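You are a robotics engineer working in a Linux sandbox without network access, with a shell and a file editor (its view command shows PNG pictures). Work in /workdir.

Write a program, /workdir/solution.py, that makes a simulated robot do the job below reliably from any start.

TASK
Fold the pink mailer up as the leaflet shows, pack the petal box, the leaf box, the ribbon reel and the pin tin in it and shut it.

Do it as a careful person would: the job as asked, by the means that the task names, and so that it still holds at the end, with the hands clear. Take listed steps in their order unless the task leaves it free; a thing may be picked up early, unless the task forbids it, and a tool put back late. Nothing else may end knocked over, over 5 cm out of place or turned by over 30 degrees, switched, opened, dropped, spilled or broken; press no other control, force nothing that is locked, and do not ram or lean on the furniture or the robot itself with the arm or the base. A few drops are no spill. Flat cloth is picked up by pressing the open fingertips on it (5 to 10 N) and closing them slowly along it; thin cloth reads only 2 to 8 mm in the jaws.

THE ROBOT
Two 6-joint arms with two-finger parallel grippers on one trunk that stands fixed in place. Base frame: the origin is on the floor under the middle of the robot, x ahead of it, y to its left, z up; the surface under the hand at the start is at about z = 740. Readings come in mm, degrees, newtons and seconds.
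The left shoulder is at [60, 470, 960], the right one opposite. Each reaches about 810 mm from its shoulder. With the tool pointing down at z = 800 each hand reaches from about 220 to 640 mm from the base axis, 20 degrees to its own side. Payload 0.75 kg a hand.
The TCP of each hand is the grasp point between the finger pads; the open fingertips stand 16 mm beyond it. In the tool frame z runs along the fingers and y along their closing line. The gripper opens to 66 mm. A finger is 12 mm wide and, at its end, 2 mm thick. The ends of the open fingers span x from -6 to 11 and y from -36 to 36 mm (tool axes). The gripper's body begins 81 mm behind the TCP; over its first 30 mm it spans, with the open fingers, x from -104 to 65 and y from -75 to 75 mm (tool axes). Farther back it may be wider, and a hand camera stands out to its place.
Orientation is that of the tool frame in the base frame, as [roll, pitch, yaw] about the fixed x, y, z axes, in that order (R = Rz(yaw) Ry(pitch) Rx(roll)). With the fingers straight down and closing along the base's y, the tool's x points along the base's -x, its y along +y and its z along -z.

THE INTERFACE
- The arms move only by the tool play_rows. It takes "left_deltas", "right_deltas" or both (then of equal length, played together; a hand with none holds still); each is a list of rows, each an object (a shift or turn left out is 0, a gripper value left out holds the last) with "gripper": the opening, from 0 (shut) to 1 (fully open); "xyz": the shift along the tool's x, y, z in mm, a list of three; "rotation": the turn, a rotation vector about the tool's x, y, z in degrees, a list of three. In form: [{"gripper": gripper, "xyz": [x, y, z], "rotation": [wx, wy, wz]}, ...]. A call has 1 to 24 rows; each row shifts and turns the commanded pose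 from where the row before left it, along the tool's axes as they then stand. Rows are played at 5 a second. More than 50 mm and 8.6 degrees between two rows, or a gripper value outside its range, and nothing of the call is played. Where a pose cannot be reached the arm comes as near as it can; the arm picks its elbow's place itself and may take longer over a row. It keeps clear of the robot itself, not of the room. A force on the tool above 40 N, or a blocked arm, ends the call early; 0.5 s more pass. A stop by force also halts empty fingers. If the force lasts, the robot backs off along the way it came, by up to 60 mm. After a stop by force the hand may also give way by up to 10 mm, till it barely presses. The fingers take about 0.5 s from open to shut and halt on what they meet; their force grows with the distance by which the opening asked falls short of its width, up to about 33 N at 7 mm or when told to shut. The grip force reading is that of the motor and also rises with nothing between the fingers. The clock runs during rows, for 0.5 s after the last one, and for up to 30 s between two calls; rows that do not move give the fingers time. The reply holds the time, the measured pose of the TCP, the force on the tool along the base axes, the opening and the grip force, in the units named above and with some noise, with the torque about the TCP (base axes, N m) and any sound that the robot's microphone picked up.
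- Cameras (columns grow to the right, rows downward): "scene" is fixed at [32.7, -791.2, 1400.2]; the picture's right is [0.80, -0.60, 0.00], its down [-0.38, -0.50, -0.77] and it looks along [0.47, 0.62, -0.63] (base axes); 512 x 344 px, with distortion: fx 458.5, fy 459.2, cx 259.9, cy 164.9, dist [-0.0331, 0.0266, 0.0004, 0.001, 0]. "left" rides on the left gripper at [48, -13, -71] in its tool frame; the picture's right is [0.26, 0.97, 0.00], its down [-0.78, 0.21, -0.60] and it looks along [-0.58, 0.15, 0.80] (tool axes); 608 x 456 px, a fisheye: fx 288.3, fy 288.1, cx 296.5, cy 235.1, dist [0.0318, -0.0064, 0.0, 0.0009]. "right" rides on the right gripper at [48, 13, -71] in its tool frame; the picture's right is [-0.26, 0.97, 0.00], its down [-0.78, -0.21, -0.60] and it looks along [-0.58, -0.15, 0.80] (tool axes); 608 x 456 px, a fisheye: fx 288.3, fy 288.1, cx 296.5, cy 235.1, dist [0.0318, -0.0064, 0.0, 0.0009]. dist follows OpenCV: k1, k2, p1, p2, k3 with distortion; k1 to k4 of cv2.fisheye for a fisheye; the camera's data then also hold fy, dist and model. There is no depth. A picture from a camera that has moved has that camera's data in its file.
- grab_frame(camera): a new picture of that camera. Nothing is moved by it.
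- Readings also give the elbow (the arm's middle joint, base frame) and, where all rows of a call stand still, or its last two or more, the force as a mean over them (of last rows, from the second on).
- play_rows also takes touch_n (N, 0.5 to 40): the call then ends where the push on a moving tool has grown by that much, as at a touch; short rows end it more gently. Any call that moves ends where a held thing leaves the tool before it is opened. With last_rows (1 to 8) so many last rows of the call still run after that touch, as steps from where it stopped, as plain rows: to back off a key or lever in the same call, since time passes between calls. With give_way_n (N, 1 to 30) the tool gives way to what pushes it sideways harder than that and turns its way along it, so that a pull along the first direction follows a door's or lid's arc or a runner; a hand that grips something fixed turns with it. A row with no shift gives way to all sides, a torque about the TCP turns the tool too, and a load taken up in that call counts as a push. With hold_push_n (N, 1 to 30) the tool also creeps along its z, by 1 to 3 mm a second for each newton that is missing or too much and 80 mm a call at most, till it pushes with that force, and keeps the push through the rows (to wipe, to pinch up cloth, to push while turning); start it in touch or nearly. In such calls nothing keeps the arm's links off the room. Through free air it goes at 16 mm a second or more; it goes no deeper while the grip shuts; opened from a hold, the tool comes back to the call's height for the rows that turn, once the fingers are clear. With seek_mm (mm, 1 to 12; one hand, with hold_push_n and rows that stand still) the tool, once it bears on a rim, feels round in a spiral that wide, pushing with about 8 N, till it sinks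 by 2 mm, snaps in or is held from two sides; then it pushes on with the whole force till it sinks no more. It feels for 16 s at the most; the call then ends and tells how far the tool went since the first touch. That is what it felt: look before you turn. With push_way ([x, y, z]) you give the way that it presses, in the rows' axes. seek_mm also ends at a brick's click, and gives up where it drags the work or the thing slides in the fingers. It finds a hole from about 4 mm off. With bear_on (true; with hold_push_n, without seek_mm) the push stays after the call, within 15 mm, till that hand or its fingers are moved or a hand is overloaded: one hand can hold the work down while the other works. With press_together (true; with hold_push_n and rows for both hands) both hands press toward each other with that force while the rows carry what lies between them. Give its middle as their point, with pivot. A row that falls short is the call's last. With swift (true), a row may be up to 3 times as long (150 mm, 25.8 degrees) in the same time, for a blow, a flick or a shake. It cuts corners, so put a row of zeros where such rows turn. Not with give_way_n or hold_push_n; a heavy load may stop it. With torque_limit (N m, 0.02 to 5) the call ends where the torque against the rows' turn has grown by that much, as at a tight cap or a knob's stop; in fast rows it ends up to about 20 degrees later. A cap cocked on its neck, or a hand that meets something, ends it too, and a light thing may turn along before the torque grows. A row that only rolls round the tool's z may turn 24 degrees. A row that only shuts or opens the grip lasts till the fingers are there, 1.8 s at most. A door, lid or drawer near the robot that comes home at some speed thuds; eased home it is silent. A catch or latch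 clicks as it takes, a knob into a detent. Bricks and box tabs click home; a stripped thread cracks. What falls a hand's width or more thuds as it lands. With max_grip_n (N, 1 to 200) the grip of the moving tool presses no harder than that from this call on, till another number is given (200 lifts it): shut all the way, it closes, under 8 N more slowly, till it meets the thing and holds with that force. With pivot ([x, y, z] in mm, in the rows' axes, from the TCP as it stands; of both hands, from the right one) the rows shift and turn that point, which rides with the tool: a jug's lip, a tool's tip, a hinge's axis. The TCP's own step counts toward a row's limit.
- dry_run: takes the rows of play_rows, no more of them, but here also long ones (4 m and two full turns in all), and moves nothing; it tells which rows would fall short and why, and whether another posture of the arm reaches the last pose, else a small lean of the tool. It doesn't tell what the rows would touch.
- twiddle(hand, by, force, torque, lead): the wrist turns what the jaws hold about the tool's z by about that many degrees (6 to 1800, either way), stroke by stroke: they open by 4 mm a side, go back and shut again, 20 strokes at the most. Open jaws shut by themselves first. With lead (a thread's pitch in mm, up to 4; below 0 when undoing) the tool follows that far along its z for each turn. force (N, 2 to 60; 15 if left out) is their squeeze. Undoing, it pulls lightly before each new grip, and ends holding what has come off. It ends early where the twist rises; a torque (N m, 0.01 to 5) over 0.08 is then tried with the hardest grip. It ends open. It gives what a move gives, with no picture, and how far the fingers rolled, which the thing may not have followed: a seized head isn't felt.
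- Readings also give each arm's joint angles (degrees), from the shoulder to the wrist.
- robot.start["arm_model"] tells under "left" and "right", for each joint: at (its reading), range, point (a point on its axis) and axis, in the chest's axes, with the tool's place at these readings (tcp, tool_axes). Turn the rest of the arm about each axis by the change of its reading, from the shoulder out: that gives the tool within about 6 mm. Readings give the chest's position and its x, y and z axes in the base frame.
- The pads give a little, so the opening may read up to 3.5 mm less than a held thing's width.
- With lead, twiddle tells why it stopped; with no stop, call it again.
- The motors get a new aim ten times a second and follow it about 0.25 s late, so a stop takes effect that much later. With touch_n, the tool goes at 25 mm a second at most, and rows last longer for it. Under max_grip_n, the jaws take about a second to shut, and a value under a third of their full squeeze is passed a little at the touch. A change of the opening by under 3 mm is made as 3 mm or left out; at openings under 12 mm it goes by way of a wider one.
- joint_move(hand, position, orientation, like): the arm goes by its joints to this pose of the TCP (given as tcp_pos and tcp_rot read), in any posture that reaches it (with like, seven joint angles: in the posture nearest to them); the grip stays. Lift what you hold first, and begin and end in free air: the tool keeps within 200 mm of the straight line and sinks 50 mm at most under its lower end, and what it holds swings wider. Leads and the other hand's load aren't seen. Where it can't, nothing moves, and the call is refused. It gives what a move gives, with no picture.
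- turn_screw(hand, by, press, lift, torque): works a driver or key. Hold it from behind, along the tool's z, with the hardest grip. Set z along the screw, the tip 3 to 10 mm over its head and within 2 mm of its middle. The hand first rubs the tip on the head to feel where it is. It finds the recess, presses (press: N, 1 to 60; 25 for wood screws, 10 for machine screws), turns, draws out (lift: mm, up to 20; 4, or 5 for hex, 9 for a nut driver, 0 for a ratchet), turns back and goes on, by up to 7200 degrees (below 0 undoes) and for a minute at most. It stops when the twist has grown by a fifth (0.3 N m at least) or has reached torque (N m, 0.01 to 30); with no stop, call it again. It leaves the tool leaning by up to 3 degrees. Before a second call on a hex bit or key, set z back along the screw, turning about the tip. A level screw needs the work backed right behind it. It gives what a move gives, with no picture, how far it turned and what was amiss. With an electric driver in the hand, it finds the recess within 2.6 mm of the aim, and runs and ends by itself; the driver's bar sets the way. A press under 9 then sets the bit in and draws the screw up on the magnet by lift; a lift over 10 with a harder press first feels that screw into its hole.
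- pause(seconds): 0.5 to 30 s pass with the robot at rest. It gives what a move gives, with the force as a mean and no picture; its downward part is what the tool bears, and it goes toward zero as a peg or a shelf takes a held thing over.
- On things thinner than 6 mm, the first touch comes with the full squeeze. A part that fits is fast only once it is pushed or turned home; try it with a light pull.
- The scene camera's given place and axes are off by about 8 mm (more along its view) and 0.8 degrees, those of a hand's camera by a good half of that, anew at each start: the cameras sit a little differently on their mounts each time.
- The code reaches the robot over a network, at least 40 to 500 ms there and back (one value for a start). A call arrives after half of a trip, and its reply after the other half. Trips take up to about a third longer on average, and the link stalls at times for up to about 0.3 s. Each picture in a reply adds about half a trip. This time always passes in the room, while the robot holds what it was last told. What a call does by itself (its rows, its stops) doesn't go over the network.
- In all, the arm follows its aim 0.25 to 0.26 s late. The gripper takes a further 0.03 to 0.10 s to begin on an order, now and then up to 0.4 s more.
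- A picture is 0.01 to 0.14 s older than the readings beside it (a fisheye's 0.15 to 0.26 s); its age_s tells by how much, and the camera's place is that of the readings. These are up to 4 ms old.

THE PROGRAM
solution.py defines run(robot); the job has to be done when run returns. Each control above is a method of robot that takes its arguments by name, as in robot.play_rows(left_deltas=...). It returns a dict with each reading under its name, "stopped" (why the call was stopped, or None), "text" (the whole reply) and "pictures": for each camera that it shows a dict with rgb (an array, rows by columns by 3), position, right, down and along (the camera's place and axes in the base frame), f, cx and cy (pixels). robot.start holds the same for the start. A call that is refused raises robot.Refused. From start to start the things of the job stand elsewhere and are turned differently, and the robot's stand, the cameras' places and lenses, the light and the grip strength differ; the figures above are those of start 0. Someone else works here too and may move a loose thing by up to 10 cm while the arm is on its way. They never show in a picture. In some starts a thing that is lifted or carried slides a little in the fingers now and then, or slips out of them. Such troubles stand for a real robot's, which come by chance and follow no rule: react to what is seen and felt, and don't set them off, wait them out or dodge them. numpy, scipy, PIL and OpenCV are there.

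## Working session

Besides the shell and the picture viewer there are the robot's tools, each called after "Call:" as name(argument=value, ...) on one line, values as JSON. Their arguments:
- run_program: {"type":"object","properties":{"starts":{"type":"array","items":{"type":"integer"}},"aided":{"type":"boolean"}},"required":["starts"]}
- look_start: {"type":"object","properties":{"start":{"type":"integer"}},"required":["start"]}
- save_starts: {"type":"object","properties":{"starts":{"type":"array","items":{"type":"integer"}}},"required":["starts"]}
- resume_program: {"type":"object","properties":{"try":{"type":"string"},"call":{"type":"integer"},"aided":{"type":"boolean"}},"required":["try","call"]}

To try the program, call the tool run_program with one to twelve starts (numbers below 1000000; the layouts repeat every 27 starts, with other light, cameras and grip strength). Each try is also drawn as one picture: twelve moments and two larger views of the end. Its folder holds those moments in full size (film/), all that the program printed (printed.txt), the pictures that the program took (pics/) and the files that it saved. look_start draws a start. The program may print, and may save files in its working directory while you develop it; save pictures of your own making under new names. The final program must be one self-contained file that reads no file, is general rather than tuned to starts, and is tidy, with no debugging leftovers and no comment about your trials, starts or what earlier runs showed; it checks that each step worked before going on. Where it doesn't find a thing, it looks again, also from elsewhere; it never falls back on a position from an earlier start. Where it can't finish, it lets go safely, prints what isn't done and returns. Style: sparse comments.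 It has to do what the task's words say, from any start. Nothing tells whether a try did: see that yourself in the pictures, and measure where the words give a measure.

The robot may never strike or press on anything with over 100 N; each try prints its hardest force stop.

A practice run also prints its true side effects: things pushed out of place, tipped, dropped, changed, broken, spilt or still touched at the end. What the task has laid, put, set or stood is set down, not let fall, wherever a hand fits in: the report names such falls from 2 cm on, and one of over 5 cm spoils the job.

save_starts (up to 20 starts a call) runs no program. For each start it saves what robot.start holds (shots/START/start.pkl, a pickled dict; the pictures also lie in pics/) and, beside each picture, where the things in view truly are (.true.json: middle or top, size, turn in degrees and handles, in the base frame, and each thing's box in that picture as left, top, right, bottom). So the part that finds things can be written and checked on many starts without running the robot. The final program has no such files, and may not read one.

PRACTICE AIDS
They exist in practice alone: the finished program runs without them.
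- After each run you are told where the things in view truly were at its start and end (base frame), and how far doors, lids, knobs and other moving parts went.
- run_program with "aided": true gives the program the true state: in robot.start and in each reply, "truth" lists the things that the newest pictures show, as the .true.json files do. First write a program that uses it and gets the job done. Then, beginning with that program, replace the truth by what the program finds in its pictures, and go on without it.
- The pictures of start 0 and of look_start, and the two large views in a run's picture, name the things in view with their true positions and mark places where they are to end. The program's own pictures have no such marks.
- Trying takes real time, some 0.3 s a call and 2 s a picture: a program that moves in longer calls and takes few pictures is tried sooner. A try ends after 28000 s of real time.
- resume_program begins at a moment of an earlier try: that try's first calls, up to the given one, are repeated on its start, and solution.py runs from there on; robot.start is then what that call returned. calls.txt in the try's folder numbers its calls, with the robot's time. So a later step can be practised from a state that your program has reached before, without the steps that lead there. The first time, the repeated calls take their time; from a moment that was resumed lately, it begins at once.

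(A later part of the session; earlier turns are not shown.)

View /workdir/v/a.png

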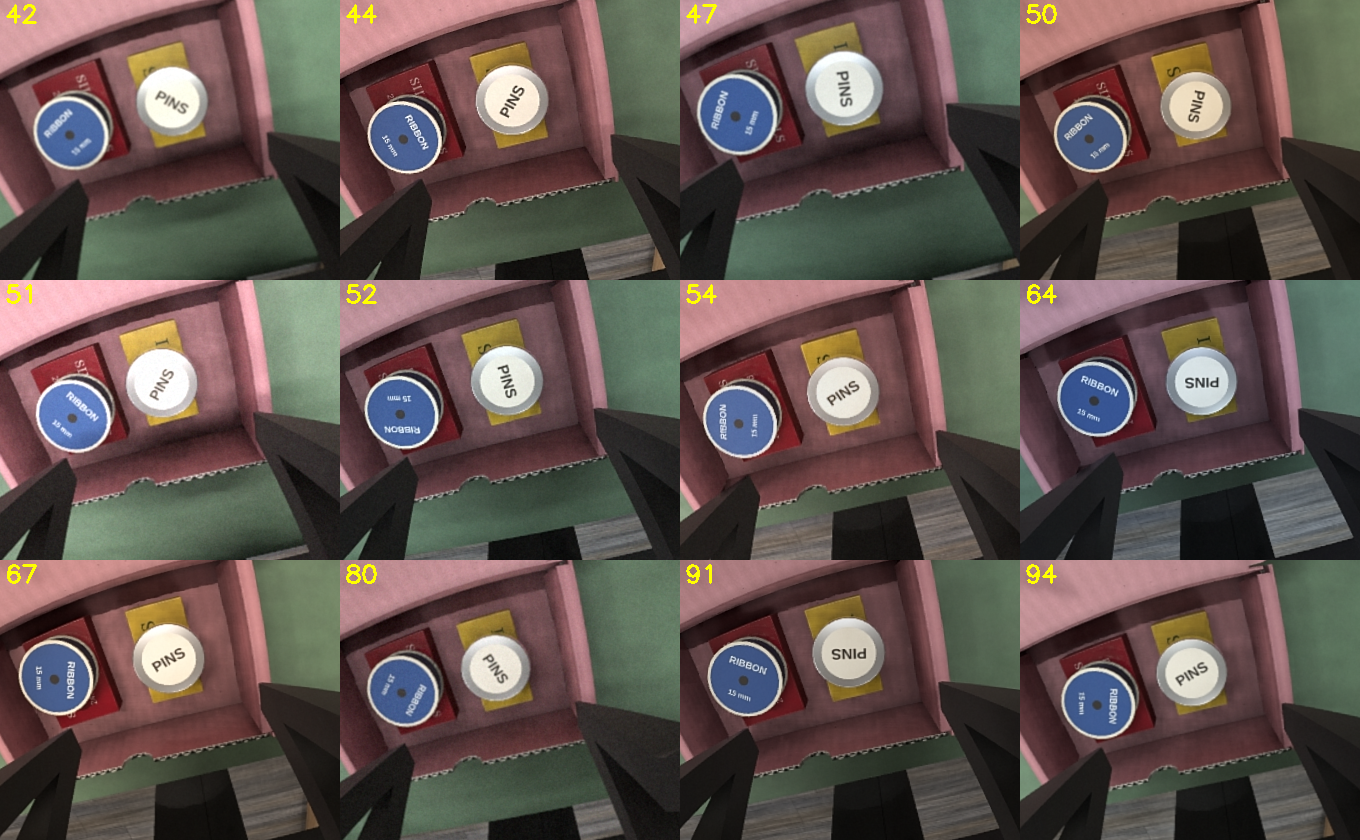

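View /workdir/v/b.png

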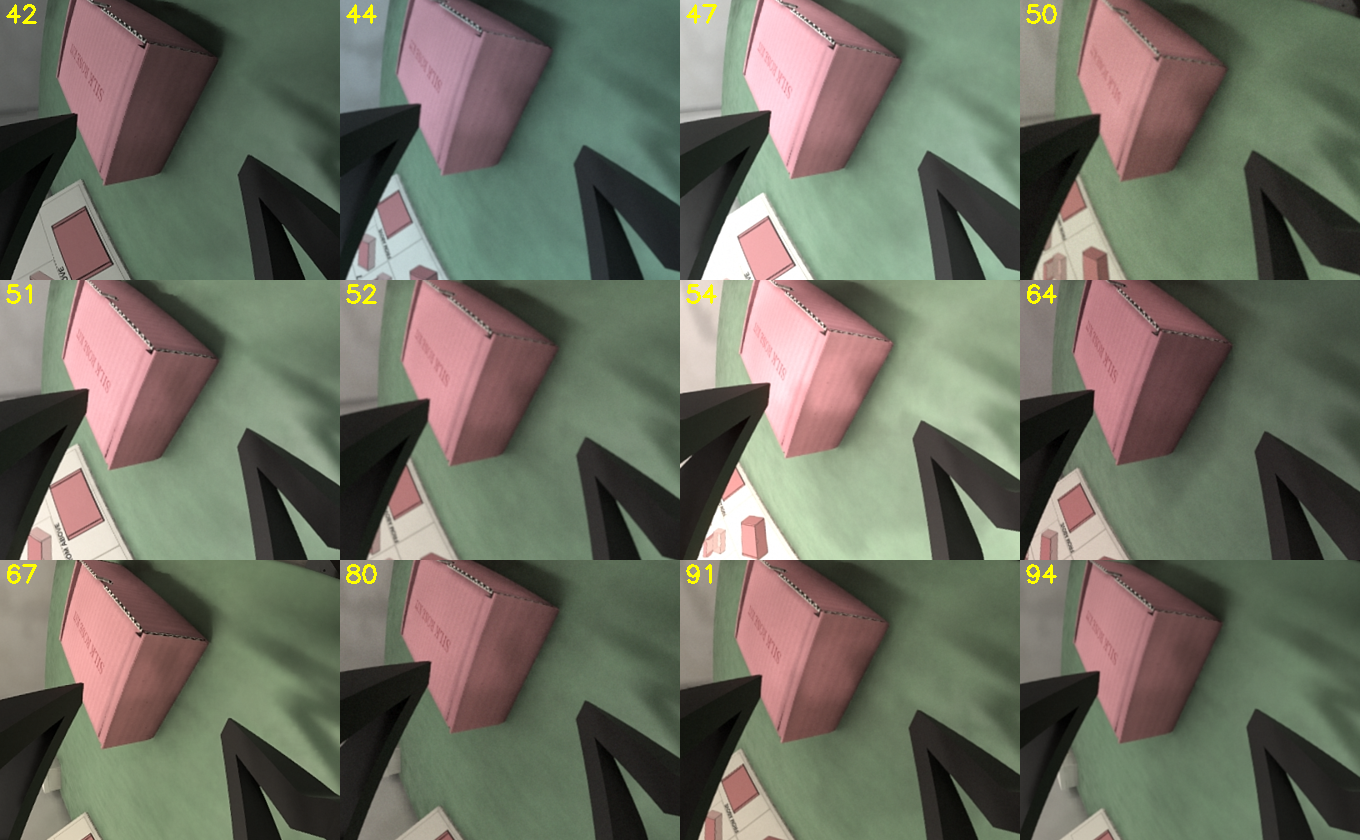

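Call:
run_program(starts=[55,56,57,58,59,60,61,62,63,65,66,68], aided=false)

```text
start 55: the program ran to its end; ended at 1325 s after 713 calls; force stops 0; side effects: none; picture: runs/076_start55/film.png
truly, at the start (base frame, mm): pink mailer middle [311.0, 99.0, 741.0], turned -90.0 degrees; petal box middle [299.0, 422.0, 749.0], turned -175.0 degrees; pink mailer inside top [315.0, 99.0, 743.0], turned -90.0 degrees; leaf box middle [364.0, -193.0, 748.0], turned -98.0 degrees; ribbon reel middle [408.0, 320.0, 749.0], turned -88.0 degrees; pin tin middle [568.0, -139.0, 748.0], turned 53.0 degrees; pink mailer left inner wall middle [311.0, 273.0, 741.0], turned to 0.0 degrees (shut 90.0, open 0.0); pink mailer right wall top middle [311.0, -46.0, 741.0], turned to 0.0 degrees (shut 90.0, open 0.0); pink mailer right outer wall middle [311.0, -16.0, 741.0], turned to -0.0 degrees (shut 90.0, open 0.0); pink mailer left wall top middle [311.0, 244.0, 741.0], turned to 0.0 degrees (shut 90.0, open 0.0); pink mailer right back ear middle [391.0, -10.0, 741.0], turned to 0.0 degrees (shut 90.0, open 0.0); pink mailer right inner wall middle [311.0, -75.0, 741.0], turned to 0.0 degrees (shut 90.0, open 0.0); pink mailer left back ear middle [391.0, 207.0, 741.0], turned to 0.0 degrees (shut 90.0, open 0.0); pink mailer left outer wall middle [311.0, 214.0, 741.0], turned to -0.0 degrees (shut 90.0, open 0.0); pink mailer right front ear middle [231.0, -10.0, 741.0], turned to -0.0 degrees (shut 90.0, open 0.0); pink mailer left lid wing middle [472.0, 195.0, 741.0], turned to 0.0 degrees (shut 90.0, open 0.0)
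truly, at the end (base frame, mm): pink mailer inside top [351.0, -1.0, 743.0], turned -103.0 degrees; pink mailer left wall top middle [366.0, 83.0, 795.0], turned to 82.5 degrees (shut 90.0, open 0.0); pink mailer right wall top middle [329.0, -84.0, 795.0], turned to 82.0 degrees (shut 90.0, open 0.0); pink mailer left outer wall middle [367.0, 86.0, 768.0], turned to 89.5 degrees (shut 90.0, open 0.0); pink mailer right outer wall middle [328.0, -87.0, 768.0], turned to 89.5 degrees (shut 90.0, open 0.0); pink mailer left inner wall middle [365.0, 79.0, 769.0], turned to 96.6 degrees (shut 90.0, open 0.0); pink mailer right inner wall middle [329.0, -80.0, 769.0], turned to 97.2 degrees (shut 90.0, open 0.0); pink mailer right lid wing middle [332.0, -71.0, 773.0], turned to 103.3 degrees (shut 90.0, open 0.0); pink mailer front wall middle [294.0, 12.0, 768.0], turned to 89.2 degrees (shut 90.0, open 0.0); pink mailer lid middle [348.0, -1.0, 792.0], turned to 91.5 degrees (shut 90.0, open 0.0); pink mailer tuck flap middle [297.0, 11.0, 767.0], turned to 88.0 degrees (shut 90.0, open 0.0); pink mailer back wall middle [400.0, -12.0, 768.0], turned to 91.0 degrees (shut 90.0, open 0.0)
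truly, parts that move: pink mailer left inner wall turns from 90 (shut) to 0 (open) degrees: 0 at the start, 0 to 111.2 on the way, 96.6 at the end; pink mailer right wall top turns from 90 (shut) to 0 (open) degrees: 0 at the start, 0 to 99 on the way, 82 at the end; pink mailer right outer wall turns from 90 (shut) to 0 (open) degrees: -0 at the start, -0 to 90.9 on the way, 89.5 at the end; pink mailer left wall top turns from 90 (shut) to 0 (open) degrees: 0 at the start, 0 to 94.3 on the way, 82.5 at the end; pink mailer right back ear turns from 90 (shut) to 0 (open) degrees: 0 at the start, -21 to 172 on the way, 89.7 at the end; pink mailer right inner wall turns from 90 (shut) to 0 (open) degrees: 0 at the start, 0 to 107.3 on the way, 97.2 at the end; pink mailer left back ear turns from 90 (shut) to 0 (open) degrees: 0 at the start, -40.4 to 171.6 on the way, 89.5 at the end; pink mailer left outer wall turns from 90 (shut) to 0 (open) degrees: -0 at the start, -0 to 90.9 on the way, 89.5 at the end
While trying to tuck in the flap: the mailer has been moved.
While trying to tuck in the flap: the mailer has been moved.

start 56: the program ran to its end; ended at 1248 s after 661 calls; force stops 0; side effects: none; picture: runs/076_start56/film.png
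truly, at the start (base frame, mm): pink mailer middle [317.0, -47.0, 741.0], turned -82.0 degrees; petal box middle [316.0, 303.0, 749.0], turned -133.0 degrees; pink mailer inside top [321.0, -47.0, 743.0], turned -82.0 degrees; leaf box middle [530.0, -306.0, 748.0], turned -2.0 degrees; ribbon reel middle [506.0, 164.0, 749.0], turned -87.0 degrees; pin tin middle [390.0, -415.0, 748.0], turned -122.0 degrees; pink mailer right inner wall middle [341.0, -220.0, 741.0], turned to 0.0 degrees (shut 90.0, open 0.0); pink mailer right wall top middle [337.0, -191.0, 741.0], turned to 0.0 degrees (shut 90.0, open 0.0); pink mailer right outer wall middle [333.0, -161.0, 741.0], turned to -0.0 degrees (shut 90.0, open 0.0); pink mailer right back ear middle [411.0, -144.0, 741.0], turned to 0.0 degrees (shut 90.0, open 0.0); pink mailer right front ear middle [253.0, -166.0, 741.0], turned to -0.0 degrees (shut 90.0, open 0.0); pink mailer left outer wall middle [301.0, 67.0, 741.0], turned to -0.0 degrees (shut 90.0, open 0.0); pink mailer left wall top middle [297.0, 96.0, 741.0], turned to 0.0 degrees (shut 90.0, open 0.0); pink mailer right lid wing middle [490.0, -120.0, 741.0], turned to 0.0 degrees (shut 90.0, open 0.0); pink mailer left inner wall middle [293.0, 125.0, 741.0], turned to 0.0 degrees (shut 90.0, open 0.0); pink mailer left front ear middle [223.0, 49.0, 741.0], turned to -0.0 degrees (shut 90.0, open 0.0)
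truly, at the end (base frame, mm): pink mailer inside top [357.0, 1.0, 743.0], turned -100.0 degrees; pink mailer left wall top middle [368.0, 86.0, 795.0], turned to 79.9 degrees (shut 90.0, open 0.0); pink mailer right wall top middle [338.0, -82.0, 795.0], turned to 83.2 degrees (shut 90.0, open 0.0); pink mailer left outer wall middle [369.0, 89.0, 768.0], turned to 89.6 degrees (shut 90.0, open 0.0); pink mailer left inner wall middle [367.0, 82.0, 770.0], turned to 99.2 degrees (shut 90.0, open 0.0); pink mailer right outer wall middle [337.0, -85.0, 768.0], turned to 89.5 degrees (shut 90.0, open 0.0); pink mailer right inner wall middle [338.0, -78.0, 769.0], turned to 96.0 degrees (shut 90.0, open 0.0); pink mailer right lid wing middle [340.0, -69.0, 773.0], turned to 103.2 degrees (shut 90.0, open 0.0); pink mailer lid middle [354.0, 2.0, 792.0], turned to 91.5 degrees (shut 90.0, open 0.0); pink mailer front wall middle [299.0, 12.0, 768.0], turned to 89.2 degrees (shut 90.0, open 0.0); pink mailer tuck flap middle [302.0, 11.0, 767.0], turned to 88.0 degrees (shut 90.0, open 0.0); pink mailer back wall middle [406.0, -8.0, 768.0], turned to 91.0 degrees (shut 90.0, open 0.0)
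truly, parts that move: pink mailer right inner wall turns from 90 (shut) to 0 (open) degrees: 0 at the start, 0 to 110.9 on the way, 96 at the end; pink mailer right wall top turns from 90 (shut) to 0 (open) degrees: 0 at the start, 0 to 99 on the way, 83.2 at the end; pink mailer right outer wall turns from 90 (shut) to 0 (open) degrees: -0 at the start, -0 to 90.9 on the way, 89.5 at the end; pink mailer right back ear turns from 90 (shut) to 0 (open) degrees: 0 at the start, -40.5 to 172 on the way, 89.5 at the end; pink mailer right front ear turns from 90 (shut) to 0 (open) degrees: -0 at the start, -55.9 to 172 on the way, 89.5 at the end; pink mailer left outer wall turns from 90 (shut) to 0 (open) degrees: -0 at the start, -0 to 90.9 on the way, 89.6 at the end; pink mailer left wall top turns from 90 (shut) to 0 (open) degrees: 0 at the start, 0 to 88 on the way, 79.9 at the end; pink mailer right lid wing turns from 90 (shut) to 0 (open) degrees: 0 at the start, -0.5 to 172 on the way, 103.2 at the end

start 57: the program ran to its end; ended at 1446 s after 796 calls; force stops 0; side effects: none; picture: runs/076_start57/film.png
truly, at the start (base frame, mm): pink mailer middle [263.0, -42.0, 741.0], turned -91.0 degrees; petal box middle [358.0, 287.0, 749.0], turned -114.0 degrees; pink mailer inside top [267.0, -42.0, 743.0], turned -91.0 degrees; leaf box middle [390.0, -350.0, 748.0], turned -153.0 degrees; ribbon reel middle [308.0, 387.0, 749.0], turned -100.0 degrees; pin tin middle [468.0, -262.0, 748.0], turned -42.0 degrees; pink mailer right back ear middle [340.0, -152.0, 741.0], turned to 0.0 degrees (shut 90.0, open 0.0); pink mailer back wall middle [344.0, -44.0, 741.0], turned to -0.0 degrees (shut 90.0, open 0.0); pink mailer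 right outer wall middle [261.0, -157.0, 741.0], turned to -0.0 degrees (shut 90.0, open 0.0); pink mailer right lid wing middle [422.0, -142.0, 741.0], turned to 0.0 degrees (shut 90.0, open 0.0); pink mailer left back ear middle [345.0, 65.0, 741.0], turned to 0.0 degrees (shut 90.0, open 0.0); pink mailer right wall top middle [260.0, -187.0, 741.0], turned to 0.0 degrees (shut 90.0, open 0.0); pink mailer left wall top middle [266.0, 103.0, 741.0], turned to 0.0 degrees (shut 90.0, open 0.0); pink mailer left inner wall middle [267.0, 132.0, 741.0], turned to 0.0 degrees (shut 90.0, open 0.0); pink mailer left outer wall middle [265.0, 73.0, 741.0], turned to -0.0 degrees (shut 90.0, open 0.0); pink mailer lid middle [423.0, -46.0, 741.0], turned to -0.0 degrees (shut 90.0, open 0.0)
truly, at the end (base frame, mm): pink mailer inside top [349.0, 2.0, 743.0], turned -99.0 degrees; pink mailer right wall top middle [331.0, -81.0, 795.0], turned to 80.4 degrees (shut 90.0, open 0.0); pink mailer left wall top middle [358.0, 87.0, 795.0], turned to 86.4 degrees (shut 90.0, open 0.0); pink mailer right outer wall middle [331.0, -85.0, 768.0], turned to 89.5 degrees (shut 90.0, open 0.0); pink mailer left outer wall middle [359.0, 90.0, 768.0], turned to 89.5 degrees (shut 90.0, open 0.0); pink mailer right inner wall middle [332.0, -78.0, 770.0], turned to 98.7 degrees (shut 90.0, open 0.0); pink mailer left inner wall middle [357.0, 83.0, 769.0], turned to 92.8 degrees (shut 90.0, open 0.0); pink mailer right lid wing middle [334.0, -69.0, 773.0], turned to 103.2 degrees (shut 90.0, open 0.0); pink mailer left lid wing middle [356.0, 75.0, 773.0], turned to 102.1 degrees (shut 90.0, open 0.0); pink mailer lid middle [345.0, 3.0, 792.0], turned to 91.5 degrees (shut 90.0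, open 0.0); pink mailer front wall middle [290.0, 11.0, 768.0], turned to 89.2 degrees (shut 90.0, open 0.0); pink mailer tuck flap middle [294.0, 11.0, 767.0], turned to 88.0 degrees (shut 90.0, open 0.0); pink mailer back wall middle [398.0, -6.0, 768.0], turned to 91.0 degrees (shut 90.0, open 0.0)
truly, parts that move: pink mailer right back ear turns from 90 (shut) to 0 (open) degrees: 0 at the start, -40.4 to 172 on the way, 89.5 at the end; pink mailer back wall turns from 90 (shut) to 0 (open) degrees: -0 at the start, -0 to 151 on the way, 91 at the end; pink mailer right outer wall turns from 90 (shut) to 0 (open) degrees: -0 at the start, -0 to 90.9 on the way, 89.5 at the end; pink mailer right lid wing turns from 90 (shut) to 0 (open) degrees: 0 at the start, -0.3 to 172 on the way, 103.2 at the end; pink mailer left back ear turns from 90 (shut) to 0 (open) degrees: 0 at the start, -40.4 to 172 on the way, 89.5 at the end; pink mailer right wall top turns from 90 (shut) to 0 (open) degrees: 0 at the start, 0 to 92.8 on the way, 80.4 at the end; pink mailer left wall top turns from 90 (shut) to 0 (open) degrees: 0 at the start, 0 to 99.2 on the way, 86.4 at the end; pink mailer left inner wall turns from 90 (shut) to 0 (open) degrees: 0 at the start, -0.3 to 110.5 on the way, 92.8 at the end

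start 58: the program ran to its end; ended at 1313 s after 645 calls; force stops 0; side effects: none; picture: runs/076_start58/film.png
truly, at the start (base frame, mm): pink mailer middle [359.0, -64.0, 741.0], turned -59.0 degrees; petal box middle [285.0, 336.0, 749.0], turned -180.0 degrees; pink mailer inside top [362.0, -62.0, 743.0], turned -59.0 degrees; leaf box middle [486.0, -385.0, 748.0], turned -162.0 degrees; ribbon reel middle [473.0, 219.0, 749.0], turned 93.0 degrees; pin tin middle [340.0, -288.0, 748.0], turned 169.0 degrees; pink mailer left back ear middle [371.0, 70.0, 741.0], turned to 0.0 degrees (shut 90.0, open 0.0); pink mailer left inner wall middle [269.0, 85.0, 741.0], turned to 0.0 degrees (shut 90.0, open 0.0); pink mailer left wall top middle [284.0, 60.0, 741.0], turned to 0.0 degrees (shut 90.0, open 0.0); pink mailer left outer wall middle [299.0, 34.0, 741.0], turned to -0.0 degrees (shut 90.0, open 0.0); pink mailer left lid wing middle [447.0, 102.0, 741.0], turned to 0.0 degrees (shut 90.0, open 0.0); pink mailer back wall middle [428.0, -22.0, 741.0], turned to -0.0 degrees (shut 90.0, open 0.0); pink mailer left front ear middle [234.0, -12.0, 741.0], turned to -0.0 degrees (shut 90.0, open 0.0); pink mailer right front ear middle [347.0, -198.0, 741.0], turned to -0.0 degrees (shut 90.0, open 0.0); pink mailer lid middle [496.0, 19.0, 741.0], turned to -0.0 degrees (shut 90.0, open 0.0); pink mailer right wall top middle [434.0, -188.0, 741.0], turned to 0.0 degrees (shut 90.0, open 0.0)
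truly, at the end (base frame, mm): pink mailer inside top [355.0, 2.0, 743.0], turned -100.0 degrees; pink mailer left wall top middle [366.0, 87.0, 795.0], turned to 81.6 degrees (shut 90.0, open 0.0); pink mailer right wall top middle [336.0, -81.0, 795.0], turned to 82.2 degrees (shut 90.0, open 0.0); pink mailer left outer wall middle [367.0, 90.0, 768.0], turned to 89.5 degrees (shut 90.0, open 0.0); pink mailer right outer wall middle [335.0, -84.0, 768.0], turned to 89.5 degrees (shut 90.0, open 0.0); pink mailer right inner wall middle [336.0, -77.0, 769.0], turned to 96.9 degrees (shut 90.0, open 0.0); pink mailer right lid wing middle [338.0, -69.0, 773.0], turned to 103.2 degrees (shut 90.0, open 0.0); pink mailer lid middle [352.0, 3.0, 792.0], turned to 91.5 degrees (shut 90.0, open 0.0); pink mailer front wall middle [297.0, 13.0, 768.0], turned to 89.2 degrees (shut 90.0, open 0.0); pink mailer tuck flap middle [300.0, 12.0, 767.0], turned to 88.0 degrees (shut 90.0, open 0.0); pink mailer back wall middle [404.0, -7.0, 768.0], turned to 91.0 degrees (shut 90.0, open 0.0)
truly, parts that move: pink mailer left back ear turns from 90 (shut) to 0 (open) degrees: 0 at the start, -40.3 to 171.5 on the way, 89.5 at the end; pink mailer left inner wall turns from 90 (shut) to 0 (open) degrees: 0 at the start, 0 to 106.6 on the way, 97.5 at the end; pink mailer left wall top turns from 90 (shut) to 0 (open) degrees: 0 at the start, 0 to 97.4 on the way, 81.6 at the end; pink mailer left outer wall turns from 90 (shut) to 0 (open) degrees: -0 at the start, -0 to 90.9 on the way, 89.5 at the end; pink mailer left lid wing turns from 90 (shut) to 0 (open) degrees: 0 at the start, -0.4 to 172 on the way, 102.4 at the end; pink mailer back wall turns from 90 (shut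) to 0 (open) degrees: -0 at the start, -0 to 151.1 on the way, 91 at the end; pink mailer left front ear turns from 90 (shut) to 0 (open) degrees: -0 at the start, -42.5 to 172 on the way, 89.5 at the end; pink mailer right front ear turns from 90 (shut) to 0 (open) degrees: -0 at the start, -42.5 to 172 on the way, 89.5 at the end

start 59: the program ran to its end; ended at 1165 s after 637 calls; force stops 0; side effects: none; picture: runs/076_start59/film.png
truly, at the start (base frame, mm): pink mailer middle [351.0, -71.0, 741.0], turned -78.0 degrees; petal box middle [391.0, 242.0, 749.0], turned 83.0 degrees; pink mailer inside top [354.0, -70.0, 743.0], turned -78.0 degrees; leaf box middle [381.0, -440.0, 748.0], turned -69.0 degrees; ribbon reel middle [530.0, 187.0, 749.0], turned -165.0 degrees; pin tin middle [530.0, -300.0, 748.0], turned -25.0 degrees; pink mailer right inner wall middle [387.0, -241.0, 741.0], turned to 0.0 degrees (shut 90.0, open 0.0); pink mailer right wall top middle [381.0, -212.0, 741.0], turned to 0.0 degrees (shut 90.0, open 0.0); pink mailer right outer wall middle [375.0, -183.0, 741.0], turned to -0.0 degrees (shut 90.0, open 0.0); pink mailer right front ear middle [296.0, -194.0, 741.0], turned to -0.0 degrees (shut 90.0, open 0.0); pink mailer right back ear middle [451.0, -160.0, 741.0], turned to 0.0 degrees (shut 90.0, open 0.0); pink mailer left wall top middle [320.0, 71.0, 741.0], turned to 0.0 degrees (shut 90.0, open 0.0); pink mailer left inner wall middle [314.0, 100.0, 741.0], turned to 0.0 degrees (shut 90.0, open 0.0); pink mailer left outer wall middle [326.0, 42.0, 741.0], turned to -0.0 degrees (shut 90.0, open 0.0); pink mailer left front ear middle [250.0, 19.0, 741.0], turned to -0.0 degrees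 (shut 90.0, open 0.0); pink mailer right lid wing middle [529.0, -131.0, 741.0], turned to 0.0 degrees (shut 90.0, open 0.0)
truly, at the end (base frame, mm): pink mailer middle [353.0, 12.0, 741.0], turned -100.0 degrees; pink mailer inside top [357.0, 11.0, 743.0], turned -100.0 degrees; pink mailer left wall top middle [368.0, 96.0, 795.0], turned to 82.0 degrees (shut 90.0, open 0.0); pink mailer left outer wall middle [368.0, 99.0, 768.0], turned to 89.5 degrees (shut 90.0, open 0.0); pink mailer right wall top middle [337.0, -72.0, 795.0], turned to 82.6 degrees (shut 90.0, open 0.0); pink mailer left inner wall middle [367.0, 92.0, 769.0], turned to 97.1 degrees (shut 90.0, open 0.0); pink mailer right outer wall middle [337.0, -75.0, 768.0], turned to 89.5 degrees (shut 90.0, open 0.0); pink mailer right inner wall middle [338.0, -68.0, 769.0], turned to 96.6 degrees (shut 90.0, open 0.0); pink mailer right lid wing middle [340.0, -60.0, 773.0], turned to 103.2 degrees (shut 90.0, open 0.0); pink mailer lid middle [353.0, 12.0, 792.0], turned to 91.5 degrees (shut 90.0, open 0.0); pink mailer front wall middle [299.0, 22.0, 768.0], turned to 89.2 degrees (shut 90.0, open 0.0); pink mailer tuck flap middle [302.0, 21.0, 767.0], turned to 88.0 degrees (shut 90.0, open 0.0); pink mailer back wall middle [406.0, 2.0, 768.0], turned to 91.0 degrees (shut 90.0, open 0.0)
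truly, parts that move: pink mailer right inner wall turns from 90 (shut) to 0 (open) degrees: 0 at the start, 0 to 108.3 on the way, 96.6 at the end; pink mailer right wall top turns from 90 (shut) to 0 (open) degrees: 0 at the start, 0 to 99 on the way, 82.6 at the end; pink mailer right outer wall turns from 90 (shut) to 0 (open) degrees: -0 at the start, -0 to 90.9 on the way, 89.5 at the end; pink mailer right front ear turns from 90 (shut) to 0 (open) degrees: -0 at the start, -27.9 to 172 on the way, 89.5 at the end; pink mailer right back ear turns from 90 (shut) to 0 (open) degrees: 0 at the start, -40.3 to 172 on the way, 89.5 at the end; pink mailer left wall top turns from 90 (shut) to 0 (open) degrees: 0 at the start, 0 to 96.6 on the way, 82 at the end; pink mailer left inner wall turns from 90 (shut) to 0 (open) degrees: 0 at the start, 0 to 107 on the way, 97.1 at the end; pink mailer left outer wall turns from 90 (shut) to 0 (open) degrees: -0 at the start, -0 to 90.9 on the way, 89.5 at the end

start 60: the program ran to its end; ended at 1265 s after 684 calls; force stops 0; side effects: none; picture: runs/076_start60/film.png
truly, at the start (base frame, mm): pink mailer middle [375.0, 146.0, 741.0], turned -94.0 degrees; petal box middle [492.0, 360.0, 749.0], turned -52.0 degrees; pink mailer inside top [379.0, 146.0, 743.0], turned -94.0 degrees; leaf box middle [373.0, -172.0, 748.0], turned -88.0 degrees; ribbon reel middle [671.0, 315.0, 749.0], turned 136.0 degrees; pin tin middle [545.0, -89.0, 748.0], turned 61.0 degrees; pink mailer right inner wall middle [363.0, -27.0, 741.0], turned to 0.0 degrees (shut 90.0, open 0.0); pink mailer right wall top middle [365.0, 2.0, 741.0], turned to 0.0 degrees (shut 90.0, open 0.0); pink mailer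 right outer wall middle [367.0, 32.0, 741.0], turned to -0.0 degrees (shut 90.0, open 0.0); pink mailer right front ear middle [288.0, 44.0, 741.0], turned to -0.0 degrees (shut 90.0, open 0.0); pink mailer right back ear middle [447.0, 32.0, 741.0], turned to 0.0 degrees (shut 90.0, open 0.0); pink mailer left wall top middle [386.0, 291.0, 741.0], turned to 0.0 degrees (shut 90.0, open 0.0); pink mailer left inner wall middle [388.0, 320.0, 741.0], turned to 0.0 degrees (shut 90.0, open 0.0); pink mailer left outer wall middle [384.0, 261.0, 741.0], turned to -0.0 degrees (shut 90.0, open 0.0); pink mailer left back ear middle [463.0, 249.0, 741.0], turned to 0.0 degrees (shut 90.0, open 0.0); pink mailer left front ear middle [304.0, 261.0, 741.0], turned to -0.0 degrees (shut 90.0, open 0.0)
truly, at the end (base frame, mm): pink mailer inside top [348.0, 7.0, 743.0], turned -101.0 degrees; pink mailer left wall top middle [361.0, 91.0, 795.0], turned to 82.9 degrees (shut 90.0, open 0.0); pink mailer right wall top middle [328.0, -76.0, 795.0], turned to 83.2 degrees (shut 90.0, open 0.0); pink mailer left outer wall middle [362.0, 95.0, 768.0], turned to 89.5 degrees (shut 90.0, open 0.0); pink mailer right outer wall middle [327.0, -79.0, 768.0], turned to 89.5 degrees (shut 90.0, open 0.0); pink mailer left inner wall middle [360.0, 88.0, 769.0], turned to 96.3 degrees (shut 90.0, open 0.0); pink mailer right inner wall middle [329.0, -72.0, 769.0], turned to 95.9 degrees (shut 90.0, open 0.0); pink mailer right lid wing middle [331.0, -63.0, 773.0], turned to 103.3 degrees (shut 90.0, open 0.0); pink mailer lid middle [345.0, 8.0, 792.0], turned to 91.5 degrees (shut 90.0, open 0.0); pink mailer front wall middle [291.0, 19.0, 768.0], turned to 89.1 degrees (shut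 90.0, open 0.0); pink mailer tuck flap middle [294.0, 18.0, 767.0], turned to 88.0 degrees (shut 90.0, open 0.0); pink mailer back wall middle [398.0, -3.0, 768.0], turned to 91.0 degrees (shut 90.0, open 0.0)
truly, parts that move: pink mailer right inner wall turns from 90 (shut) to 0 (open) degrees: 0 at the start, 0 to 101.5 on the way, 95.9 at the end; pink mailer right wall top turns from 90 (shut) to 0 (open) degrees: 0 at the start, 0 to 95.7 on the way, 83.2 at the end; pink mailer right outer wall turns from 90 (shut) to 0 (open) degrees: -0 at the start, -0 to 90.9 on the way, 89.5 at the end; pink mailer right front ear turns from 90 (shut) to 0 (open) degrees: -0 at the start, -39.8 to 172 on the way, 89.7 at the end; pink mailer right back ear turns from 90 (shut) to 0 (open) degrees: 0 at the start, -21.1 to 172 on the way, 89.5 at the end; pink mailer left wall top turns from 90 (shut) to 0 (open) degrees: 0 at the start, 0 to 99 on the way, 82.9 at the end; pink mailer left inner wall turns from 90 (shut) to 0 (open) degrees: 0 at the start, 0 to 102.6 on the way, 96.3 at the end; pink mailer left outer wall turns from 90 (shut) to 0 (open) degrees: -0 at the start, -0 to 90.9 on the way, 89.5 at the end

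start 61: the program ran to its end; ended at 1159 s after 630 calls; force stops 0; side effects: none; picture: runs/076_start61/film.png
truly, at the start (base frame, mm): pink mailer middle [287.0, -55.0, 741.0], turned -89.0 degrees; petal box middle [381.0, 284.0, 749.0], turned -107.0 degrees; pink mailer inside top [291.0, -55.0, 743.0], turned -89.0 degrees; leaf box middle [482.0, -422.0, 748.0], turned -92.0 degrees; ribbon reel middle [294.0, 310.0, 749.0], turned 82.0 degrees; pin tin middle [405.0, -340.0, 748.0], turned -103.0 degrees; pink mailer right back ear middle [369.0, -162.0, 741.0], turned to 0.0 degrees (shut 90.0, open 0.0); pink mailer right wall top middle [290.0, -199.0, 741.0], turned to 0.0 degrees (shut 90.0, open 0.0); pink mailer right inner wall middle [291.0, -229.0, 741.0], turned to 0.0 degrees (shut 90.0, open 0.0); pink mailer right outer wall middle [290.0, -170.0, 741.0], turned to -0.0 degrees (shut 90.0, open 0.0); pink mailer right lid wing middle [451.0, -147.0, 741.0], turned to 0.0 degrees (shut 90.0, open 0.0); pink mailer back wall middle [368.0, -53.0, 741.0], turned to -0.0 degrees (shut 90.0, open 0.0); pink mailer right front ear middle [210.0, -165.0, 741.0], turned to -0.0 degrees (shut 90.0, open 0.0); pink mailer left outer wall middle [285.0, 60.0, 741.0], turned to -0.0 degrees (shut 90.0, open 0.0); pink mailer left wall top middle [284.0, 90.0, 741.0], turned to 0.0 degrees (shut 90.0, open 0.0); pink mailer lid middle [448.0, -51.0, 741.0], turned to -0.0 degrees (shut 90.0, open 0.0)
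truly, at the end (base frame, mm): pink mailer inside top [352.0, 11.0, 743.0], turned -99.0 degrees; pink mailer left wall top middle [362.0, 95.0, 795.0], turned to 81.3 degrees (shut 90.0, open 0.0); pink mailer left outer wall middle [363.0, 99.0, 768.0], turned to 89.5 degrees (shut 90.0, open 0.0); pink mailer right wall top middle [334.0, -73.0, 795.0], turned to 81.8 degrees (shut 90.0, open 0.0); pink mailer left inner wall middle [362.0, 92.0, 770.0], turned to 97.8 degrees (shut 90.0, open 0.0); pink mailer right outer wall middle [334.0, -76.0, 768.0], turned to 89.5 degrees (shut 90.0, open 0.0); pink mailer right inner wall middle [335.0, -69.0, 769.0], turned to 97.3 degrees (shut 90.0, open 0.0); pink mailer right lid wing middle [337.0, -60.0, 773.0], turned to 103.2 degrees (shut 90.0, open 0.0); pink mailer lid middle [349.0, 11.0, 792.0], turned to 91.5 degrees (shut 90.0, open 0.0); pink mailer front wall middle [294.0, 20.0, 768.0], turned to 89.2 degrees (shut 90.0, open 0.0); pink mailer tuck flap middle [297.0, 20.0, 767.0], turned to 88.0 degrees (shut 90.0, open 0.0); pink mailer back wall middle [402.0, 2.0, 768.0], turned to 91.0 degrees (shut 90.0, open 0.0)
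truly, parts that move: pink mailer right back ear turns from 90 (shut) to 0 (open) degrees: 0 at the start, -40.5 to 172 on the way, 89.5 at the end; pink mailer right wall top turns from 90 (shut) to 0 (open) degrees: 0 at the start, 0 to 98.9 on the way, 81.8 at the end; pink mailer right inner wall turns from 90 (shut) to 0 (open) degrees: 0 at the start, 0 to 106.8 on the way, 97.3 at the end; pink mailer right outer wall turns from 90 (shut) to 0 (open) degrees: -0 at the start, -0 to 90.9 on the way, 89.5 at the end; pink mailer right lid wing turns from 90 (shut) to 0 (open) degrees: 0 at the start, -0.3 to 172 on the way, 103.2 at the end; pink mailer back wall turns from 90 (shut) to 0 (open) degrees: -0 at the start, -0 to 151.4 on the way, 91 at the end; pink mailer right front ear turns from 90 (shut) to 0 (open) degrees: -0 at the start, -35 to 172 on the way, 89.5 at the end; pink mailer left outer wall turns from 90 (shut) to 0 (open) degrees: -0 at the start, -0 to 90.9 on the way, 89.5 at the end

start 62: the program ran to its end; ended at 1295 s after 626 calls; force stops 0; side effects: none; picture: runs/076_start62/film.png
truly, at the start (base frame, mm): pink mailer middle [327.0, 92.0, 741.0], turned -95.0 degrees; petal box middle [394.0, 425.0, 749.0], turned 168.0 degrees; pink mailer inside top [331.0, 92.0, 743.0], turned -95.0 degrees; leaf box middle [285.0, -286.0, 748.0], turned -173.0 degrees; ribbon reel middle [276.0, 339.0, 749.0], turned 147.0 degrees; pin tin middle [360.0, -179.0, 748.0], turned 54.0 degrees; pink mailer right outer wall middle [316.0, -22.0, 741.0], turned to -0.0 degrees (shut 90.0, open 0.0); pink mailer right wall top middle [314.0, -52.0, 741.0], turned to 0.0 degrees (shut 90.0, open 0.0); pink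 mailer right front ear middle [238.0, -9.0, 741.0], turned to -0.0 degrees (shut 90.0, open 0.0); pink mailer right inner wall middle [311.0, -81.0, 741.0], turned to 0.0 degrees (shut 90.0, open 0.0); pink mailer right back ear middle [396.0, -23.0, 741.0], turned to 0.0 degrees (shut 90.0, open 0.0); pink mailer front wall middle [246.0, 99.0, 741.0], turned to 0.0 degrees (shut 90.0, open 0.0); pink mailer back wall middle [407.0, 85.0, 741.0], turned to -0.0 degrees (shut 90.0, open 0.0); pink mailer right lid wing middle [479.0, -18.0, 741.0], turned to 0.0 degrees (shut 90.0, open 0.0); pink mailer lid middle [486.0, 78.0, 741.0], turned to -0.0 degrees (shut 90.0, open 0.0); pink mailer left front ear middle [257.0, 208.0, 741.0], turned to -0.0 degrees (shut 90.0, open 0.0)
truly, at the end (base frame, mm): pink mailer inside top [351.0, 0.0, 743.0], turned -102.0 degrees; pink mailer right wall top middle [329.0, -82.0, 795.0], turned to 82.3 degrees (shut 90.0, open 0.0); pink mailer left wall top middle [365.0, 84.0, 795.0], turned to 83.1 degrees (shut 90.0, open 0.0); pink mailer right outer wall middle [328.0, -86.0, 768.0], turned to 89.5 degrees (shut 90.0, open 0.0); pink mailer left outer wall middle [366.0, 87.0, 768.0], turned to 89.5 degrees (shut 90.0, open 0.0); pink mailer right inner wall middle [329.0, -79.0, 769.0], turned to 96.9 degrees (shut 90.0, open 0.0); pink mailer left inner wall middle [364.0, 80.0, 769.0], turned to 96.1 degrees (shut 90.0, open 0.0); pink mailer right lid wing middle [332.0, -70.0, 773.0], turned to 103.3 degrees (shut 90.0, open 0.0); pink mailer lid middle [347.0, 1.0, 792.0], turned to 91.5 degrees (shut 90.0, open 0.0); pink mailer front wall middle [293.0, 13.0, 768.0], turned to 89.1 degrees (shut 90.0, open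 0.0); pink mailer tuck flap middle [296.0, 12.0, 767.0], turned to 88.0 degrees (shut 90.0, open 0.0); pink mailer back wall middle [400.0, -11.0, 768.0], turned to 91.0 degrees (shut 90.0, open 0.0)
truly, parts that move: pink mailer right outer wall turns from 90 (shut) to 0 (open) degrees: -0 at the start, -0 to 90.9 on the way, 89.5 at the end; pink mailer right wall top turns from 90 (shut) to 0 (open) degrees: 0 at the start, 0 to 94.4 on the way, 82.3 at the end; pink mailer right front ear turns from 90 (shut) to 0 (open) degrees: -0 at the start, -41.9 to 172 on the way, 89.5 at the end; pink mailer right inner wall turns from 90 (shut) to 0 (open) degrees: 0 at the start, 0 to 109.6 on the way, 96.9 at the end; pink mailer right back ear turns from 90 (shut) to 0 (open) degrees: 0 at the start, -40.4 to 170.1 on the way, 89.5 at the end; pink mailer front wall turns from 90 (shut) to 0 (open) degrees: 0 at the start, 0 to 150 on the way, 89.1 at the end; pink mailer back wall turns from 90 (shut) to 0 (open) degrees: -0 at the start, -0 to 151 on the way, 91 at the end; pink mailer right lid wing turns from 90 (shut) to 0 (open) degrees: 0 at the start, -0.5 to 172 on the way, 103.3 at the end

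start 63: the program ran to its end; ended at 1328 s after 637 calls; force stops 0; side effects: none; picture: runs/076_start63/film.png
truly, at the start (base frame, mm): pink mailer middle [364.0, 74.0, 741.0], turned -69.0 degrees; petal box middle [534.0, 311.0, 749.0], turned -70.0 degrees; pink mailer inside top [368.0, 76.0, 743.0], turned -69.0 degrees; leaf box middle [593.0, -108.0, 748.0], turned 71.0 degrees; ribbon reel middle [369.0, 388.0, 749.0], turned 148.0 degrees; pin tin middle [274.0, -136.0, 748.0], turned 51.0 degrees; pink mailer right front ear middle [328.0, -56.0, 741.0], turned to -0.0 degrees (shut 90.0, open 0.0); pink mailer front wall middle [289.0, 46.0, 741.0], turned to 0.0 degrees (shut 90.0, open 0.0); pink mailer right outer wall middle [405.0, -33.0, 741.0], turned to -0.0 degrees (shut 90.0, open 0.0); pink mailer right wall top middle [415.0, -61.0, 741.0], turned to 0.0 degrees (shut 90.0, open 0.0); pink mailer right inner wall middle [426.0, -89.0, 741.0], turned to 0.0 degrees (shut 90.0, open 0.0); pink mailer right back ear middle [477.0, 1.0, 741.0], turned to 0.0 degrees (shut 90.0, open 0.0); pink mailer left front ear middle [251.0, 148.0, 741.0], turned to -0.0 degrees (shut 90.0, open 0.0); pink mailer back wall middle [440.0, 103.0, 741.0], turned to -0.0 degrees (shut 90.0, open 0.0); pink mailer left outer wall middle [323.0, 182.0, 741.0], turned to -0.0 degrees (shut 90.0, open 0.0); pink mailer left wall top middle [313.0, 210.0, 741.0], turned to 0.0 degrees (shut 90.0, open 0.0)
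truly, at the end (base frame, mm): pink mailer inside top [353.0, 7.0, 743.0], turned -102.0 degrees; pink mailer left wall top middle [366.0, 91.0, 795.0], turned to 82.4 degrees (shut 90.0, open 0.0); pink mailer right wall top middle [332.0, -76.0, 795.0], turned to 80.7 degrees (shut 90.0, open 0.0); pink mailer left outer wall middle [367.0, 95.0, 768.0], turned to 89.5 degrees (shut 90.0, open 0.0); pink mailer left inner wall middle [366.0, 88.0, 769.0], turned to 96.8 degrees (shut 90.0, open 0.0); pink mailer right outer wall middle [332.0, -79.0, 768.0], turned to 89.5 degrees (shut 90.0, open 0.0); pink mailer right inner wall middle [333.0, -72.0, 770.0], turned to 98.5 degrees (shut 90.0, open 0.0); pink mailer right lid wing middle [335.0, -63.0, 773.0], turned to 103.3 degrees (shut 90.0, open 0.0); pink mailer lid middle [350.0, 8.0, 792.0], turned to 91.5 degrees (shut 90.0, open 0.0); pink mailer front wall middle [296.0, 19.0, 768.0], turned to 89.2 degrees (shut 90.0, open 0.0); pink mailer tuck flap middle [299.0, 18.0, 767.0], turned to 88.0 degrees (shut 90.0, open 0.0); pink mailer back wall middle [402.0, -3.0, 768.0], turned to 91.0 degrees (shut 90.0, open 0.0)
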